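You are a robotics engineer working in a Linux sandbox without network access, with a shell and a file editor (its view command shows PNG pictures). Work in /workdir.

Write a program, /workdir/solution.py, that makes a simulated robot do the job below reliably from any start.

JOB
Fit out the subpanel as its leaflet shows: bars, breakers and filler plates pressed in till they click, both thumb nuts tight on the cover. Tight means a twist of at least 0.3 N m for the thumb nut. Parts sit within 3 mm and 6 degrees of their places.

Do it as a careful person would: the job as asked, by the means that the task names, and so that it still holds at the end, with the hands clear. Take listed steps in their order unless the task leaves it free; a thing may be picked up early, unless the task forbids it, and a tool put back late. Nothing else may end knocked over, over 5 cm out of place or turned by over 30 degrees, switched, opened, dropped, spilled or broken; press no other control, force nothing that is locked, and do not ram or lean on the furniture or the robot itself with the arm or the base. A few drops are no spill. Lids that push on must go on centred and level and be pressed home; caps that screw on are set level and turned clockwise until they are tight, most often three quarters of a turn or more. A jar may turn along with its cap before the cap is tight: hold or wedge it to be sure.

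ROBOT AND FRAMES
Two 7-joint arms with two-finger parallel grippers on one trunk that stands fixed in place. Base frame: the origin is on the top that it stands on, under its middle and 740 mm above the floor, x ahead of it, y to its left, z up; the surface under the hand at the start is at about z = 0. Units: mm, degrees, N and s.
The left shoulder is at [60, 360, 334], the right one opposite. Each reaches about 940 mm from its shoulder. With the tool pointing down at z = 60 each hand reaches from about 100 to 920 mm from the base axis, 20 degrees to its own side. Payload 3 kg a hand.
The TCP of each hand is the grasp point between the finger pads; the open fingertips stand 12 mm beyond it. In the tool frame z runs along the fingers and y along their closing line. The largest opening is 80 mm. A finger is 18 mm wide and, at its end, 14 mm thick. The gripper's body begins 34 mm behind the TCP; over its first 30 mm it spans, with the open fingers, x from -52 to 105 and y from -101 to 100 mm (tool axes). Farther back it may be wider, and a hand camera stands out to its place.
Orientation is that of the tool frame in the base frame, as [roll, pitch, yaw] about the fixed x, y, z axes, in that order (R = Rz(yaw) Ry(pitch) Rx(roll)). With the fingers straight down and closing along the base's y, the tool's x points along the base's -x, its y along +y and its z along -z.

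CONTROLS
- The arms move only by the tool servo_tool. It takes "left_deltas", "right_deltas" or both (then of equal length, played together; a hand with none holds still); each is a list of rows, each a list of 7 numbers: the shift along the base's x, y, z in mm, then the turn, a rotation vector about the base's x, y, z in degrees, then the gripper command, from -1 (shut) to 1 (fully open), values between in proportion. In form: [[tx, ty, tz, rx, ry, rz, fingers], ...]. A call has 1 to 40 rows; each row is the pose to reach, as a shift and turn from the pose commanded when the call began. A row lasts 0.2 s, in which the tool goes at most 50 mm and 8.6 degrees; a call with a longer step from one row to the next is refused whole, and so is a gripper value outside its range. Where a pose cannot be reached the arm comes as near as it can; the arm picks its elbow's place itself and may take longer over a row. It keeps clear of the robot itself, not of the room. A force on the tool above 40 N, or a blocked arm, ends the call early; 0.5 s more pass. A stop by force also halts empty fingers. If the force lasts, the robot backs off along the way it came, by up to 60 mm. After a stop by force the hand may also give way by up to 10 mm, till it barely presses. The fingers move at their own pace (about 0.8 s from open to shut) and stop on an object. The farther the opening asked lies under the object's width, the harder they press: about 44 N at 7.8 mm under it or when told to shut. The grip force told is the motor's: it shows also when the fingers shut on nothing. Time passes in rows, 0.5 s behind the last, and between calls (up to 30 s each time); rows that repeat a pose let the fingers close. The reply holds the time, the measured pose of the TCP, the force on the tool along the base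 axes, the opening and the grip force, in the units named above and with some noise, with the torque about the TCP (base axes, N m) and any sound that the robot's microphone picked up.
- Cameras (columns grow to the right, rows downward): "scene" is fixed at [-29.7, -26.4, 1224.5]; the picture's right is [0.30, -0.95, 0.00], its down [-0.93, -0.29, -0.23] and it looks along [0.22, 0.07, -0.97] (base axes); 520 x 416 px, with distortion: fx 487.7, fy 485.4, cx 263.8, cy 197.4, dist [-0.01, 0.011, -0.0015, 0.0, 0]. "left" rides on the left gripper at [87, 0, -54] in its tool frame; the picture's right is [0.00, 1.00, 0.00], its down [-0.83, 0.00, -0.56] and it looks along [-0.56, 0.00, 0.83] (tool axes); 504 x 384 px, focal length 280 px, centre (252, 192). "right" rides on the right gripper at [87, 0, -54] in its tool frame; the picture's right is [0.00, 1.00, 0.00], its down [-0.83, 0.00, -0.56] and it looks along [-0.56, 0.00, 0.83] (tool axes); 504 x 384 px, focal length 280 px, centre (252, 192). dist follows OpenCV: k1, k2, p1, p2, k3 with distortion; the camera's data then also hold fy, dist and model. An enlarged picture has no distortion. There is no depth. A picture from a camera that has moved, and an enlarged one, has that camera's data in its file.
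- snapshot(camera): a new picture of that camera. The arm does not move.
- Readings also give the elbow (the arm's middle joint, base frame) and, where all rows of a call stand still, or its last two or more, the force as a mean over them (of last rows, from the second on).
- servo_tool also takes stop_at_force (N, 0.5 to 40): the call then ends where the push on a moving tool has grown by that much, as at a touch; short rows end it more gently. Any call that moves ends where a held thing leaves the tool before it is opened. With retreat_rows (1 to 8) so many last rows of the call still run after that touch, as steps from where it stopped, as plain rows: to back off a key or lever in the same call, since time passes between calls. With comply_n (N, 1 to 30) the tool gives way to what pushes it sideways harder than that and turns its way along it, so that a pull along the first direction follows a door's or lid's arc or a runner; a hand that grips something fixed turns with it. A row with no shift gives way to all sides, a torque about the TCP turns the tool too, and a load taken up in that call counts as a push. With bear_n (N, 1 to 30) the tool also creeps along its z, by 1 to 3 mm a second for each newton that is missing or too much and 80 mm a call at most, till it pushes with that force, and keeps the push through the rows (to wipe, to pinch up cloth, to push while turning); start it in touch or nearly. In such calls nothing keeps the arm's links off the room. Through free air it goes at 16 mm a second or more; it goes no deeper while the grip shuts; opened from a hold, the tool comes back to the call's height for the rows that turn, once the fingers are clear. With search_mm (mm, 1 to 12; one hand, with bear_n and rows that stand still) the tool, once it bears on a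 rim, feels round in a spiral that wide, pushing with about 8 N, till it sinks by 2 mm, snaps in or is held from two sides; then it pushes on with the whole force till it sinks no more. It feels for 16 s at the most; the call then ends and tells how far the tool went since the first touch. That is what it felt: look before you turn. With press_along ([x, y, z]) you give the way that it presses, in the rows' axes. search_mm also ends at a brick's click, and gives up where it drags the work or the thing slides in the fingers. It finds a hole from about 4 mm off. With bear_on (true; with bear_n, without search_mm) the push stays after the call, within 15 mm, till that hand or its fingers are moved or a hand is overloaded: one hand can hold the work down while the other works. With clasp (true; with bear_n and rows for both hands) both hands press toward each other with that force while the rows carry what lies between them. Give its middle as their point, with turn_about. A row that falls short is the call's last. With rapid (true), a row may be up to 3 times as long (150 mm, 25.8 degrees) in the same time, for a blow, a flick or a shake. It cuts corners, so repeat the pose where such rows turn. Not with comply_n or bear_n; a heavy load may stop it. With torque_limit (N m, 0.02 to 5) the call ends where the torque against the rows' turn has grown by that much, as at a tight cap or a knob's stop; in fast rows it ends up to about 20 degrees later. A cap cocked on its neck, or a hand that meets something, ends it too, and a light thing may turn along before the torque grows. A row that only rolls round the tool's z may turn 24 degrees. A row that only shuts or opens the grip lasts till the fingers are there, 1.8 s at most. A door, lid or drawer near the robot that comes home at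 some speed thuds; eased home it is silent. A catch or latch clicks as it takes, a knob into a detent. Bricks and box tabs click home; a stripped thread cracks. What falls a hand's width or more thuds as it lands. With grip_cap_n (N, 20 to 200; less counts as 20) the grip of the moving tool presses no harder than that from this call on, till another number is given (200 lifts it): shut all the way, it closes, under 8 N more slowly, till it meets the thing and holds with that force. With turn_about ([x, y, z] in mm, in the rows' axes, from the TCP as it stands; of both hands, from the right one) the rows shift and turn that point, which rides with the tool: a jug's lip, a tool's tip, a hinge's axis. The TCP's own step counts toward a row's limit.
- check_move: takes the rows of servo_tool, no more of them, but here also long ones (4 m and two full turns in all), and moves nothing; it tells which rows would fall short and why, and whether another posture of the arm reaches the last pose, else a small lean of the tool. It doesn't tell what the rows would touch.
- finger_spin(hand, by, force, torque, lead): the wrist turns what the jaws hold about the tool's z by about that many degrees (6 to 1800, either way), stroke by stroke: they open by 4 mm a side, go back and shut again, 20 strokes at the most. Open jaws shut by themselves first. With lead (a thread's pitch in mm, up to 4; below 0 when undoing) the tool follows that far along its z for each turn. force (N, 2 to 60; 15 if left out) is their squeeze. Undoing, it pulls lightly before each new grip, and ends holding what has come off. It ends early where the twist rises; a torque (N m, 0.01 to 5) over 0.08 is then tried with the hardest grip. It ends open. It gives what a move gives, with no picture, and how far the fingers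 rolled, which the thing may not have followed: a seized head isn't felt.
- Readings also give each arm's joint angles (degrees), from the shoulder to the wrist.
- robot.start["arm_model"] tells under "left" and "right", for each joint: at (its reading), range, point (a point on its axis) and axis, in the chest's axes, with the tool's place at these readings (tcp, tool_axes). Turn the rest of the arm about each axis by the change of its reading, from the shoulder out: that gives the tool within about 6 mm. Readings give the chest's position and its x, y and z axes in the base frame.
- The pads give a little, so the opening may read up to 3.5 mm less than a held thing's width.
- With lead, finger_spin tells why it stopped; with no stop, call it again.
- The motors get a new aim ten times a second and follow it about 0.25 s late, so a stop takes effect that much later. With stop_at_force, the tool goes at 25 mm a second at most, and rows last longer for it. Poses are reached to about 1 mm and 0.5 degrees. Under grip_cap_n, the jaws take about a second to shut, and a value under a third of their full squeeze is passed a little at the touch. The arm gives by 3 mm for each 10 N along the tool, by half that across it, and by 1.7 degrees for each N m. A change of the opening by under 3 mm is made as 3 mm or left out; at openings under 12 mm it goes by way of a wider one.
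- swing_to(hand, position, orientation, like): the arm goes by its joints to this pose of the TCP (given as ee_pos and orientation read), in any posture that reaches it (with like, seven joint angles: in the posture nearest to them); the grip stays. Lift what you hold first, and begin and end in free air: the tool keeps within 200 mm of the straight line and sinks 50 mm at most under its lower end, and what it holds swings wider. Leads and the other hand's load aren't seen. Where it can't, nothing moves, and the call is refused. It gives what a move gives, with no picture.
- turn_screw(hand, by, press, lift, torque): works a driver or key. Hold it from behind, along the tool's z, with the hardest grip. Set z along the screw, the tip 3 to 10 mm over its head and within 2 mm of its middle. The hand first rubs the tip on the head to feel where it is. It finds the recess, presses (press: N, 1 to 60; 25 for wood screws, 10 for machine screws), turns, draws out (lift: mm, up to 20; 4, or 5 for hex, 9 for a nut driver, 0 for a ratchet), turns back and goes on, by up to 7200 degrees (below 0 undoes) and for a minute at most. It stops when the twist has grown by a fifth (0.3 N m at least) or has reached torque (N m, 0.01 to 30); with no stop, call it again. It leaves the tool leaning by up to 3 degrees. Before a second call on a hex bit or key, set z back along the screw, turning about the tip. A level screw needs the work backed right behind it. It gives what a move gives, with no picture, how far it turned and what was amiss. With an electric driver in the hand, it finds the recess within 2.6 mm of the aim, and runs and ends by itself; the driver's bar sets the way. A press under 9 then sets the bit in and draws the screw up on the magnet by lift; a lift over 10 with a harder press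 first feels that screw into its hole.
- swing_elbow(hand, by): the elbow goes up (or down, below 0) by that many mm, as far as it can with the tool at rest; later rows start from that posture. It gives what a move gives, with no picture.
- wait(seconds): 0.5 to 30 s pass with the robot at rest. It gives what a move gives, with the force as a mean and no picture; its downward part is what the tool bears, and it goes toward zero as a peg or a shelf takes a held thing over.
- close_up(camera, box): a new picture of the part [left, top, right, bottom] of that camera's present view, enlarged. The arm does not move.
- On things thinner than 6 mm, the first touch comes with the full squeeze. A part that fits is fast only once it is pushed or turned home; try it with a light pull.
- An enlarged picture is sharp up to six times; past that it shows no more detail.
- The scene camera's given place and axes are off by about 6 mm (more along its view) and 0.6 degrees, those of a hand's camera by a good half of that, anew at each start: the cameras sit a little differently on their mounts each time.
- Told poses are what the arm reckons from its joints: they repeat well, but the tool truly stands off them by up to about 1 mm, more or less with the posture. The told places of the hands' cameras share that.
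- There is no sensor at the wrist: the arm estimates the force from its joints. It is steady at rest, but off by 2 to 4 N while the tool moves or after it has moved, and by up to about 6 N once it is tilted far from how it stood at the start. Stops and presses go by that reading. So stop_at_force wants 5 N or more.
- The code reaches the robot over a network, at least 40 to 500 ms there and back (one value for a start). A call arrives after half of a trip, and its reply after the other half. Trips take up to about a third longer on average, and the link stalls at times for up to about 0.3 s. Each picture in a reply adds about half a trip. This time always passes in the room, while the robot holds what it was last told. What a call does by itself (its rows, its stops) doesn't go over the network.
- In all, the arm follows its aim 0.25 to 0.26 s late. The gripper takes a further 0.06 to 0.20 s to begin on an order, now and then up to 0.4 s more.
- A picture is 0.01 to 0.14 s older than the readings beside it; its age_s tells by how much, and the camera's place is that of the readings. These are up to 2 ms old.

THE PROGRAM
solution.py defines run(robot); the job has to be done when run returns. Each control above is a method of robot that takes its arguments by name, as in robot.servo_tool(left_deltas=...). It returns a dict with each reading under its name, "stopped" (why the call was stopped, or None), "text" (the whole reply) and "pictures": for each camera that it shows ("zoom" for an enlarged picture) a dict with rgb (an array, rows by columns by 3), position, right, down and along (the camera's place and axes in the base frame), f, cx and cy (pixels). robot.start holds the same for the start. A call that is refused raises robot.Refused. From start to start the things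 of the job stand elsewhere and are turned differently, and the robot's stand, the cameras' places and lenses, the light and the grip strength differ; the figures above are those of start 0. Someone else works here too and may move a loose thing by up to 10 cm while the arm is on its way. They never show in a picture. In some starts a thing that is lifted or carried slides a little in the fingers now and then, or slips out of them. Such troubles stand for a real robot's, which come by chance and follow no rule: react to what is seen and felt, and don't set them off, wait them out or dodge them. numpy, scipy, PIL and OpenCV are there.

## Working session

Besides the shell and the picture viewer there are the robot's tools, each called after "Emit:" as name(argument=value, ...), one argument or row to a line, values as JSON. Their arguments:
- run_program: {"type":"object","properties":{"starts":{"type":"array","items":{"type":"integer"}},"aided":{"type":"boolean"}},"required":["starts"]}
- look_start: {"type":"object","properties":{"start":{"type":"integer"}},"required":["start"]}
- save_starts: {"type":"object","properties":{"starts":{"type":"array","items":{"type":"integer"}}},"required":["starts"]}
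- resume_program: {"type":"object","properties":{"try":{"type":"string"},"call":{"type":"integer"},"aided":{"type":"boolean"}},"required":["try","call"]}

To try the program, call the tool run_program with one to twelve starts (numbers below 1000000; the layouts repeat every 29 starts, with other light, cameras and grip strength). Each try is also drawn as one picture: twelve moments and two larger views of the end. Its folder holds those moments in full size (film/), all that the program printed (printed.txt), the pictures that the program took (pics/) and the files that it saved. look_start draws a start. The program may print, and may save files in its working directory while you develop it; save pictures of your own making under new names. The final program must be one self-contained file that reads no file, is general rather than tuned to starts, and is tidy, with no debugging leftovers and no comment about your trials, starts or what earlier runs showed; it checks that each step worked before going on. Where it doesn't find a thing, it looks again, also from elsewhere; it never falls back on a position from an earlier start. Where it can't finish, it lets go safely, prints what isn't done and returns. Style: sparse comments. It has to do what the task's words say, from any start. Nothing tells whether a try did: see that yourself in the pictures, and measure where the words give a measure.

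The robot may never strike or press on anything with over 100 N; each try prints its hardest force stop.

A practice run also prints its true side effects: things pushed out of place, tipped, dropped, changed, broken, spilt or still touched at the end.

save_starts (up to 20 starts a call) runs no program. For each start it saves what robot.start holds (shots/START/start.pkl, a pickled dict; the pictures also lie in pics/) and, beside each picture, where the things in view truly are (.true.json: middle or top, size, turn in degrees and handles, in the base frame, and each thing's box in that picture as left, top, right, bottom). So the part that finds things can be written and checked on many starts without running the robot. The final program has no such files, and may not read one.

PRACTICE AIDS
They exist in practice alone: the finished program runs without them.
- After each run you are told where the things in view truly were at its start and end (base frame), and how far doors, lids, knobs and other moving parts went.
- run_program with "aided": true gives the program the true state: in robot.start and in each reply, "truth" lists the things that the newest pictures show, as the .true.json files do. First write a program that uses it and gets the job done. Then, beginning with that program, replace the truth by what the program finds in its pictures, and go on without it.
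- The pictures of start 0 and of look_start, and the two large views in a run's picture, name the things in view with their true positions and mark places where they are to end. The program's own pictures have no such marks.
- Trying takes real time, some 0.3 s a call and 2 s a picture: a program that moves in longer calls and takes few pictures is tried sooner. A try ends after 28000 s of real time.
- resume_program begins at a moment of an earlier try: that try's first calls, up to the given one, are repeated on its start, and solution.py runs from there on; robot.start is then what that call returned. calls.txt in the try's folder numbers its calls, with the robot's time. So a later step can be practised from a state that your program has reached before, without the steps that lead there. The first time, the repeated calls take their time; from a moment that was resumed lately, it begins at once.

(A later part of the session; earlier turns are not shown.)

```bash
cd /workdir && ls -la . src tmp runs && wc -l src/*
```

```text
.:
total 152
drwxr-xr-x  9 agent agent  4096 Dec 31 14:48 .
drwxr-xr-x 22 root  root   4096 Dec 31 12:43 ..
drwxr-xr-x  2 agent agent  4096 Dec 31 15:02 __pycache__
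-rw-r--r--  1 agent agent  1591 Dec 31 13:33 ba.py
-rw-r--r--  1 agent agent  2559 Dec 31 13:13 base.py
-rwxr-xr-x  1 agent agent   301 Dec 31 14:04 build.sh
-rw-r--r--  1 agent agent  1242 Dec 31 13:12 cam.py
-rw-r--r--  1 agent agent  2074 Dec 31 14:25 dev.py
-rw-r--r--  1 agent agent   436 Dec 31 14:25 ed.py
-rwxr-xr-x  1 agent agent   195 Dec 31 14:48 lg.sh
-rw-r--r--  1 agent agent   612 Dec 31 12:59 mont.py
drwxr-xr-x  2 agent agent  4096 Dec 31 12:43 pics
drwxr-xr-x 29 agent agent  4096 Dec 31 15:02 runs
drwxr-xr-x 34 agent agent  4096 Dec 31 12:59 shots
-rw-r--r--  1 agent agent   504 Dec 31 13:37 show.py
-rw-r--r--  1 agent agent 73201 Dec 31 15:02 solution.py
drwxr-xr-x  2 agent agent  4096 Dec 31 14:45 src
drwxr-xr-x  3 agent agent  4096 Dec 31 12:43 start0
drwxr-xr-x  2 agent agent  4096 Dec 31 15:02 tmp

runs:
total 116
drwxr-xr-x 29 agent agent 4096 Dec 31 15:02 .
drwxr-xr-x  9 agent agent 4096 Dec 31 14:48 ..
drwxr-xr-x  3 agent agent 4096 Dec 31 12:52 002_start1
drwxr-xr-x  4 agent agent 4096 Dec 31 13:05 004_start0
drwxr-xr-x  4 agent agent 4096 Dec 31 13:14 005_start29
drwxr-xr-x  4 agent agent 4096 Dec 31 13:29 006_start29
drwxr-xr-x  4 agent agent 4096 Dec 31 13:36 007_start4
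drwxr-xr-x  4 agent agent 4096 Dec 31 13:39 008_start60
drwxr-xr-x  4 agent agent 4096 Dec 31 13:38 008_start61
drwxr-xr-x  4 agent agent 4096 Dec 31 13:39 008_start63
drwxr-xr-x  4 agent agent 4096 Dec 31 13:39 008_start66
drwxr-xr-x  4 agent agent 4096 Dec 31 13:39 008_start67
drwxr-xr-x  4 agent agent 4096 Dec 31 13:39 008_start68
drwxr-xr-x  4 agent agent 4096 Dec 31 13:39 008_start70
drwxr-xr-x  4 agent agent 4096 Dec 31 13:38 008_start71
drwxr-xr-x  4 agent agent 4096 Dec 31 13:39 008_start74
drwxr-xr-x  4 agent agent 4096 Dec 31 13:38 008_start75
drwxr-xr-x  4 agent agent 4096 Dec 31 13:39 008_start77
drwxr-xr-x  4 agent agent 4096 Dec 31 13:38 008_start78
drwxr-xr-x  4 agent agent 4096 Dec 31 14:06 009_start0
drwxr-xr-x  4 agent agent 4096 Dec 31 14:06 009_start2
drwxr-xr-x  4 agent agent 4096 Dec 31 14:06 009_start3
drwxr-xr-x  4 agent agent 4096 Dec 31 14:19 010_start2
drwxr-xr-x  4 agent agent 4096 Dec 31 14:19 010_start3
drwxr-xr-x  4 agent agent 4096 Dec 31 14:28 011_start0
drwxr-xr-x  4 agent agent 4096 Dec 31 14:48 012_start0
drwxr-xr-x  4 agent agent 4096 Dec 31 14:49 013_start0
drwxr-xr-x  4 agent agent 4096 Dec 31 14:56 014_start0
drwxr-xr-x  4 agent agent 4096 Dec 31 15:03 015_start0

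src:
total 104
drwxr-xr-x 2 agent agent  4096 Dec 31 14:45 .
drwxr-xr-x 9 agent agent  4096 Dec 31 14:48 ..
-rw-r--r-- 1 agent agent  1552 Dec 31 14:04 a_head.py
-rw-r--r-- 1 agent agent  4781 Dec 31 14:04 b_kin.py
-rw-r--r-- 1 agent agent  9697 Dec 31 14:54 c_shapes.py
-rw-r--r-- 1 agent agent 10175 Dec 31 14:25 d_view.py
-rw-r--r-- 1 agent agent  7476 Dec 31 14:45 e_find.py
-rw-r--r-- 1 agent agent  2470 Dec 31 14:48 f_clear.py
-rw-r--r-- 1 agent agent  8602 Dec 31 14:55 g_arm.py
-rw-r--r-- 1 agent agent  5623 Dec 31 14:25 h_room.py
-rw-r--r-- 1 agent agent  6730 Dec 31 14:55 i_grasp.py
-rw-r--r-- 1 agent agent  5314 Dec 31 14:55 j_hands.py
-rw-r--r-- 1 agent agent  6160 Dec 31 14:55 k_job.py
-rw-r--r-- 1 agent agent  3951 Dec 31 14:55 x_dev.py

tmp:
total 11076
drwxr-xr-x 2 agent agent    4096 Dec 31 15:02 .
drwxr-xr-x 9 agent agent    4096 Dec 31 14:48 ..
-rw-r--r-- 1 agent agent  873033 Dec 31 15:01 a.png
-rw-r--r-- 1 agent agent 3840526 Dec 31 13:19 b.png
-rw-r--r-- 1 agent agent     634 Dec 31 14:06 cal.py
-rw-r--r-- 1 agent agent    2358 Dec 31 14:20 cal2.py
-rw-r--r-- 1 agent agent     224 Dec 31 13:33 cal29.npy
-rw-r--r-- 1 agent agent    1531 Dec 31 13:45 col.py
-rw-r--r-- 1 agent agent   41484 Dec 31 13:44 db.pkl
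-rw-r--r-- 1 agent agent    2320 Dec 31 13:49 det.py
-rw-r--r-- 1 agent agent  260841 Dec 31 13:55 det2.pkl
-rw-r--r-- 1 agent agent    1676 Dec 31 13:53 det2.py
-rw-r--r-- 1 agent agent    3203 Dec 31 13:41 dims.py
-rw-r--r-- 1 agent agent    2645 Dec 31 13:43 dims2.py
-rw-r--r-- 1 agent agent    2117 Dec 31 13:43 dims3.py
-rw-r--r-- 1 agent agent     357 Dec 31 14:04 e1.py
-rw-r--r-- 1 agent agent     675 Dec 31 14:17 e2.py
-rw-r--r-- 1 agent agent    1541 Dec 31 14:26 e3.py
-rw-r--r-- 1 agent agent     311 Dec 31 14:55 e4.py
-rw-r--r-- 1 agent agent     670 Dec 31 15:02 e5.py
-rw-r--r-- 1 agent agent     425 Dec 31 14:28 hand.py
-rw-r--r-- 1 agent agent 3145147 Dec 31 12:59 m0.png
-rw-r--r-- 1 agent agent 3087233 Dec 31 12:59 m9.png
-rw-r--r-- 1 agent agent     857 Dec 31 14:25 plan0.py
-rw-r--r-- 1 agent agent    2450 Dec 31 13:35 tri1.py
-rw-r--r-- 1 agent agent    2277 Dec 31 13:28 x_probe.py
   64 src/a_head.py
   80 src/b_kin.py
  191 src/c_shapes.py
  203 src/d_view.py
  132 src/e_find.py
   42 src/f_clear.py
  164 src/g_arm.py
  110 src/h_room.py
  134 src/i_grasp.py
  118 src/j_hands.py
  117 src/k_job.py
   67 src/x_dev.py
 1422 total
```

```bash
cd /workdir && cat src/a_*.py src/b_*.py src/c_*.py
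```

```text
"""Fits out the subpanel with two arms: bars, breakers, cover, thumb nuts and filler plates."""
import contextlib
import functools
import itertools
import operator
from dataclasses import dataclass, field

import cv2
import numpy as np
from scipy.optimize import least_squares
from scipy.spatial.transform import Rotation

X, Y, Z = np.eye(3)
HANDS = ("left", "right")


# ---------------------------------------------------------------- poses (4 x 4, mm and degrees)

def shift(x=0.0, y=0.0, z=0.0):
    pose = np.eye(4)
    pose[:3, 3] = x, y, z
    return pose


def turn(axis, degrees=1.0):
    pose = np.eye(4)
    pose[:3, :3] = cv2.Rodrigues(np.radians(degrees) * np.asarray(axis, float))[0]
    return pose


def inverse(pose):
    out = np.eye(4)
    out[:3, :3] = pose[:3, :3].T
    out[:3, 3] = -pose[:3, :3].T @ pose[:3, 3]
    return out


def apply(pose, points):
    return np.asarray(points, float) @ pose[:3, :3].T + pose[:3, 3]


def between(start, end):
    """Shift and rotation vector, in base axes, that lead from one pose to the other."""
    spin = Rotation.from_matrix(end[:3, :3] @ start[:3, :3].T).as_rotvec(degrees=True)
    return np.r_[end[:3, 3] - start[:3, 3], spin]


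def stepped(pose, step):
    out = turn(step[3:]) @ pose
    out[:3, 3] = pose[:3, 3] + step[:3]
    return out


def apart(a, b):
    step = between(a, b)
    return np.linalg.norm(step[:3]), np.linalg.norm(step[3:])


def unit(v):
    v = np.asarray(v, float)
    return v / (np.linalg.norm(v, axis=-1, keepdims=True) + 1e-12)


DOWN = turn(Y, 180)


# ---------------------------------------------------------------- kinematics

class Chain:
    """Forward and inverse kinematics of one arm, for many postures at once."""

    RADII = np.array([68, 68, 66, 66, 66, 62, 62, 62, 62, 62, 50, 58, 58])

    def __init__(self, start, hand):
        model = start["arm_model"][hand]
        chest = shift(*start["chest position"])
        chest[:3, :3] = np.transpose(start["chest axes"])
        self.zero = np.array(model["at"])
        self.low, self.high = np.transpose(model["range"])
        self.points = apply(chest, model["point"])
        self.axes = unit(np.array(model["axis"]) @ chest[:3, :3].T)
        self.skews = np.cross(np.eye(3)[None], self.axes[:, None])
        tool = shift(*model["tcp"])
        tool[:3, :3] = np.transpose(model["tool_axes"])
        self.tool = chest @ tool

    def forward(self, joints):
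        """Tool poses, joint points and joint axes."""
        angles = np.radians(np.atleast_2d(joints) - self.zero)
        frame = np.tile(np.eye(4), (len(angles), 1, 1))
        points, axes = [], []
        for angle, point, axis, skew in zip(angles.T, self.points, self.axes, self.skews):
            points.append(frame[:, :3, :3] @ point + frame[:, :3, 3])
            axes.append(frame[:, :3, :3] @ axis)
            link = np.tile(np.eye(4), (len(angles), 1, 1))
            link[:, :3, :3] += np.sin(angle)[:, None, None] * skew + (1 - np.cos(angle))[:, None, None] * (skew @ skew)
            link[:, :3, 3] = point - link[:, :3, :3] @ point
            frame = frame @ link
        return frame @ self.tool, np.stack(points, 1), np.stack(axes, 1)

    def strain(self, joints):
        """How awkward the postures are, and the slope of that by joint."""
        over = np.maximum(0, joints - self.high + 25) + np.minimum(0, joints - self.low - 25)
        weights = np.array([0.3, 0, 1, 0, 0.3, 0, 0.03]) / 90 ** 2
        return ((over / 15) ** 2 + weights * joints ** 2).sum(-1), 2 * over / 15 ** 2 + 2 * weights * joints

    def solve(self, targets, seeds, rounds=60, ease=1.0):
        """Postures for the targets, found from the seeds, and their strain (infinite where out of reach)."""
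        targets = np.asarray(targets)
        joints = np.array(np.broadcast_to(seeds, (len(targets), 7)), float)
        for left in range(rounds, 0, -1):
            tools, points, axes = self.forward(joints)
            spin = Rotation.from_matrix(targets[:, :3, :3] @ tools[:, :3, :3].transpose(0, 2, 1)).as_rotvec()
            error = np.concatenate([(targets[:, :3, 3] - tools[:, :3, 3]) / 400, spin], 1)
            jacobian_t = np.concatenate([np.cross(axes, tools[:, None, :3, 3] - points) / 400, axes], 2)
            jacobian = jacobian_t.transpose(0, 2, 1)
            relax = np.radians(np.clip(-250 * ease * self.strain(joints)[1], -5, 5)) * (left > 6)
            rest = error - (jacobian @ relax[..., None])[..., 0]
            solved = np.linalg.solve(jacobian @ jacobian_t + 1e-3 * np.eye(6), rest[..., None])
            step = np.degrees((jacobian_t @ solved)[..., 0] + relax)
            step /= np.maximum(1, np.abs(step).max(1, keepdims=True) / 20)
            joints = np.clip(joints + step, self.low + 3, self.high - 3)
        reached = np.linalg.norm(error, axis=1) < 0.004
        return joints, np.where(reached, self.strain(joints)[0], np.inf)

    def seeds(self, targets):
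        """Postures to start the search from: three rolls of the wrist, with the elbow up or out to either side."""
        reach = targets[:, :2, 3] - 150 * targets[:, :2, 2] - self.points[0, :2]
        seeds = np.array([[-side, -10, side, 130, 0, 60, (self.low[6] + self.high[6]) / 2 + roll]
                          for side in (0, -70, 70) for roll in (-110, 0, 110)])[:, None].repeat(len(targets), 1)
        seeds[3:, :, 1] = 30
        seeds[..., 0] += np.degrees(np.arctan2(reach[:, 1], reach[:, 0])) * np.sign(self.axes[0, 2])
        return np.clip(seeds, self.low + 10, self.high - 10)

    def body(self, joints):
        """Tool poses, and the middles of the balls that stand for the links."""
        tools, points, axes = self.forward(joints)
        shoulder, upper, elbow, wrist = points.transpose(1, 0, 2)[1:5]
        forearm = axes[:, 4] * ((wrist - elbow) * axes[:, 4]).sum(1, keepdims=True)
        return tools, np.stack([shoulder - 60 * axes[:, 1], shoulder + 60 * axes[:, 1],
                                *[shoulder + share * (upper - shoulder) for share in (0.35, 0.6, 0.85)],
                                elbow - 50 * axes[:, 3], elbow + 50 * axes[:, 3],
                                *[wrist - share * forearm for share in (0.85, 0.6, 0.38)],
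                                wrist - 0.2 * forearm + 55 * axes[:, 5], wrist + 70 * axes[:, 5], wrist], 1)


# ---------------------------------------------------------------- shapes

TABLE, BLACK, WHITE, RED, BLUE, YELLOW, GREEN, BRASS, COPPER, GREY, WOOD, METAL, ANY = range(13)


class Shape:
    """Painted blocks (paint, x span, y span, z span); an axis as a fifth entry makes a cylinder of one."""

    def __init__(self, *blocks):
        self.blocks, self.paints = blocks, np.array([block[0] for block in blocks])
        spans = np.array([block[1:4] for block in blocks], float)
        self.middles, self.halves = spans.mean(2), np.abs(spans[..., 1] - spans[..., 0]) / 2
        self.round = np.array([[len(block) > 4 and axis != block[4] for axis in range(3)] for block in blocks])
        self.low, self.high = spans.min((0, 2)), spans.max((0, 2))
        self.middle, self.radius = (self.low + self.high) / 2, np.linalg.norm(self.high - self.low) / 2
        self.corners = np.array(list(itertools.product(*zip(self.low, self.high))))
        self.solids = [values[self.halves.min(1) > 0.3] for values in (self.middles, self.halves, self.round)]

    def joined(self, other, place):
        return Shape(*self.blocks, *[(block[0], *np.add(block[1:4], np.reshape(place, (3, 1))), *block[4:]) for block in other.blocks])

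    def cast(self, origin, rays):
        """Distance along each ray to the first block, and that block's paint."""
        start = (origin - self.middles).T[..., None]
        rays = rays.T + 1e-9
        mid, half = -start / rays[:, None], self.halves.T[..., None] / np.abs(rays[:, None])
        near, far = (mid - half).max(0), (mid + half).min(0)
        curved = self.round.any(1)
        if curved.any():
            point = ((origin - self.middles) * self.round)[curved]
            square = self.round[curved] @ rays ** 2
            centre = -point @ rays / square
            gap = (point ** 2).sum(1) - (self.halves * self.round)[curved].max(1) ** 2
            spread = centre ** 2 - gap[:, None] / square
            spread = np.where(spread > 0, np.sqrt(np.abs(spread)), -1)
            near[curved], far[curved] = np.maximum(near[curved], centre - spread), np.minimum(far[curved], centre + spread)
        near[(near > far) | (near < 0)] = np.inf
        return near.min(0), self.paints[near.argmin(0)]

    def distance(self, points):
        """Signed distance of points from the surface."""
        best = np.full(points.shape[:-1], np.inf)
        for middle, half, curved in zip(*self.solids):
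            gap = np.abs(points - middle) - half
            if curved.any():
                radial = np.linalg.norm((points - middle)[..., curved], axis=-1) - half[curved][0]
                gap = np.stack([radial, gap[..., ~curved][..., 0]], -1)
            best = np.minimum(best, np.linalg.norm(np.maximum(gap, 0), axis=-1) + np.minimum(gap.max(-1), 0))
        return best

    def edges(self):
        """Points along all edges, with the edges' directions."""
        points, ways = [], []
        spacing = np.clip(self.radius / 30, 1.2, 3.0)
        for middle, half, curved in zip(self.middles, self.halves, self.round):
            sides = [(-1, 1) if size > 0.3 else (0,) for size in half]
            if curved.any():
                angles = np.linspace(0, 2 * np.pi, int(2 * np.pi * half[curved][0] / spacing) + 8, endpoint=False)
                (a, b), axis = np.eye(3)[curved], np.argmin(curved)
                ring = np.outer(np.cos(angles), a) + np.outer(np.sin(angles), b)
                for side in sides[axis]:
                    points.append(middle + half * (ring + side * np.eye(3)[axis]))
                    ways.append(np.cross(np.eye(3)[axis], ring))
                continue
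            for axis in np.flatnonzero(half > 1.6):
                along = np.linspace(-1, 1, int(2 * half[axis] / spacing) + 3)[1:-1]
                for corner in itertools.product(*[(0,) if k == axis else sides[k] for k in range(3)]):
                    points.append(middle + half * (corner + np.outer(along, np.eye(3)[axis])))
                    ways.append(np.tile(np.eye(3)[axis], (len(along), 1)))
        points, ways = np.concatenate(points), np.concatenate(ways)
        outside = self.distance(points) > -0.2
        return points[outside], ways[outside]


def span(half, middle=0.0):
    return middle - half, middle + half


PITCH, ROW_Y, PLATE_Z, RIM_Z = 25.4, 28.0, 15.0, 61.0
HOLDER_X, HOLDER_Y, HOLDER_Z = 66.0, -52.0, 29.0
STUD_X, STUD_Y, STUD_TOP = 151.0, -20.0, 81.0
SLOTS = (np.arange(10) - 4.5) * PITCH


def breaker(paint, poles=1):
    half = poles * PITCH / 2 - 0.2
    return Shape((BLACK, span(half), span(38), (0, 44)),
                 (paint, span(half), span(23), (44, 58)),
                 (BLACK, span(half - 6.3), (-8.5, -1), (58, 69)),
                 (WHITE, span(0.1, half), (-29.5, 17.5), (15.6, 38)))


def bar(paint, screws):
    return Shape((paint, span(50), span(8), (0, 10)),
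                 (METAL, span(48), span(5.5), (10, 21.5)),
                 *[(screws, span(3, x), span(3), (21.5, 24), 2) for x in range(-40, 41, 10)],
                 *[(BLACK, span(2.3, x), span(0.1, y), span(2.3, 15.8), 1) for x in range(-40, 41, 10) for y in (-5.5, 5.5)])


def panel():
    blocks = [(GREY, span(168), span(88), (0, 3)), (BLACK, span(131), span(44.2, ROW_Y), (3, PLATE_Z))]
    blocks += [(paint, span(1.1, x), span(7, 48.5), z) for x in SLOTS for paint, z in ((BLACK, (PLATE_Z, 27)), (COPPER, span(0.1, 27)))]
    for side, paint in ((-1, WHITE), (1, GREEN)):
        x = side * HOLDER_X
        blocks += [(GREY, span(1, side * 169), span(90), (0, RIM_Z)), (GREY, span(168), span(1, side * 89), (0, RIM_Z)),
                   (BLACK, span(131), span(2.7, ROW_Y + side * 41.5), (PLATE_Z, 23)),
                   (BLACK, span(50, x), span(10, HOLDER_Y), (3, HOLDER_Z)),
                   (paint, span(25, x), span(6, HOLDER_Y), span(0.1, HOLDER_Z)),
                   (GREY, (side * 141, side * 168), span(12, STUD_Y), (RIM_Z - 2, RIM_Z)),
                   (GREY, span(3, side * STUD_X), span(3, STUD_Y), (RIM_Z, STUD_TOP), 2)]
    return Shape(*blocks)


def finger_blocks(opening, margin=0.0):
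    inner = opening / 2 - margin
    steps = [(9, 0, 14, -6, 12), (9.5, 7, 19, -14, -6), (10, 11, 24, -22, -14), (10.5, 11, 27, -36, -22)]
    return [(ANY, span(half + margin), (side * (inner + near), side * (inner + far + 2 * margin)), (back, front + margin))
            for half, near, far, back, front in steps for side in (-1, 1)]


SHAPES = {
    "white bar": bar(WHITE, METAL),
    "green bar": bar(GREEN, GREEN),
    "main breaker": breaker(WHITE, 2),
    "red breaker": breaker(RED),
    "blue breaker": breaker(BLUE),
    "yellow breaker": breaker(YELLOW),
    "filler plate": Shape((BLACK, span(11), span(23.3), (0, 7.5)),
                          (BLACK, span(12.4), span(28), (7.5, 10)),
                          (BLACK, span(5), span(14), (10, 22))),
    "thumb nut": Shape((BRASS, span(13.2), span(13.2), (0, 18), 2),
                       *[(BLACK, span(3.2), span(3.2), span(0.1, z), 2) for z in (0, 18)]),
    "cover": Shape((GREY, span(170), (-90, ROW_Y - 24.3), (0, 3)), (GREY, span(170), (ROW_Y + 24.3, 90), (0, 3)),
                   *[(GREY, (side * 128.4, side * 170), span(24.3, ROW_Y), (0, 3)) for side in (-1, 1)],
                   *[(ANY, span(3.6, side * STUD_X), span(3.6, STUD_Y), span(0.1, 3), 2) for side in (-1, 1)],
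                   (BLACK, span(35), span(7, -21), (3, 25)),
                   (WHITE, span(45, -85), span(14, -64), span(0.1, 3)),
                   (YELLOW, span(45, 85), span(14, -64), span(0.1, 3))),
    "panel": panel(),
    "rest": Shape((WOOD, span(10), span(110), (0, 18)), *[(WOOD, span(85), span(10, y), (0, 18)) for y in (-120, 120)]),
    "leaflet": Shape((WHITE, span(210), (0, 300), (-3, 0)), (ANY, span(208), (0, 300), (-170, -3))),
}


@dataclass(eq=False)
class Thing:
    name: str
    pose: np.ndarray
    shape: Shape = None
    trust: float = 1.0

    def __post_init__(self):
        self.shape = self.shape or SHAPES[self.name]

    @property
    def kind(self):
        return self.name.split()[-1]

    @property
    def middle(self):
        return apply(self.pose, self.shape.middle)

    def distance(self, points):
        return self.shape.distance(apply(inverse(self.pose), points))

    def at(self, pose):
        return Thing(self.name, pose, self.shape)


BENCH = Thing("bench", np.eye(4), Shape((TABLE, (-100, 900), span(1000), (-40, 0))))
STANDS = [Thing("mast", np.eye(4), Shape((ANY, span(57), span(57), (0, 70), 2), (ANY, (-130, 76), span(36), (60, 105)),
                                         (ANY, (-150, 25), span(25), (105, 900)))),
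          *[Thing("arm base", shift(60, y, 0), Shape((ANY, span(76), span(76), (0, 400), 2),
                                                     (ANY, (-155, 0), span(96), (0, 22)),
                                                     (ANY, (-140, 0), span(76), (0, 140)))) for y in (360, -360)]]


def cast(things, origin, rays):
    """Distance, paint and index of the first thing along each ray."""
    depth, paint, which = np.full(len(rays), np.inf), np.full(len(rays), ANY), np.full(len(rays), -1)
    for index, thing in enumerate(things):
        towards = thing.middle - origin
        near = np.flatnonzero(towards @ towards - np.maximum(rays @ towards, 0) ** 2 < thing.shape.radius ** 2)
        if len(near):
            distance, colour = thing.shape.cast(apply(inverse(thing.pose), origin), rays[near] @ thing.pose[:3, :3])
            first = distance < depth[near]
            depth[near[first]], paint[near[first]], which[near[first]] = distance[first], colour[first], index
    return depth, paint, which
```

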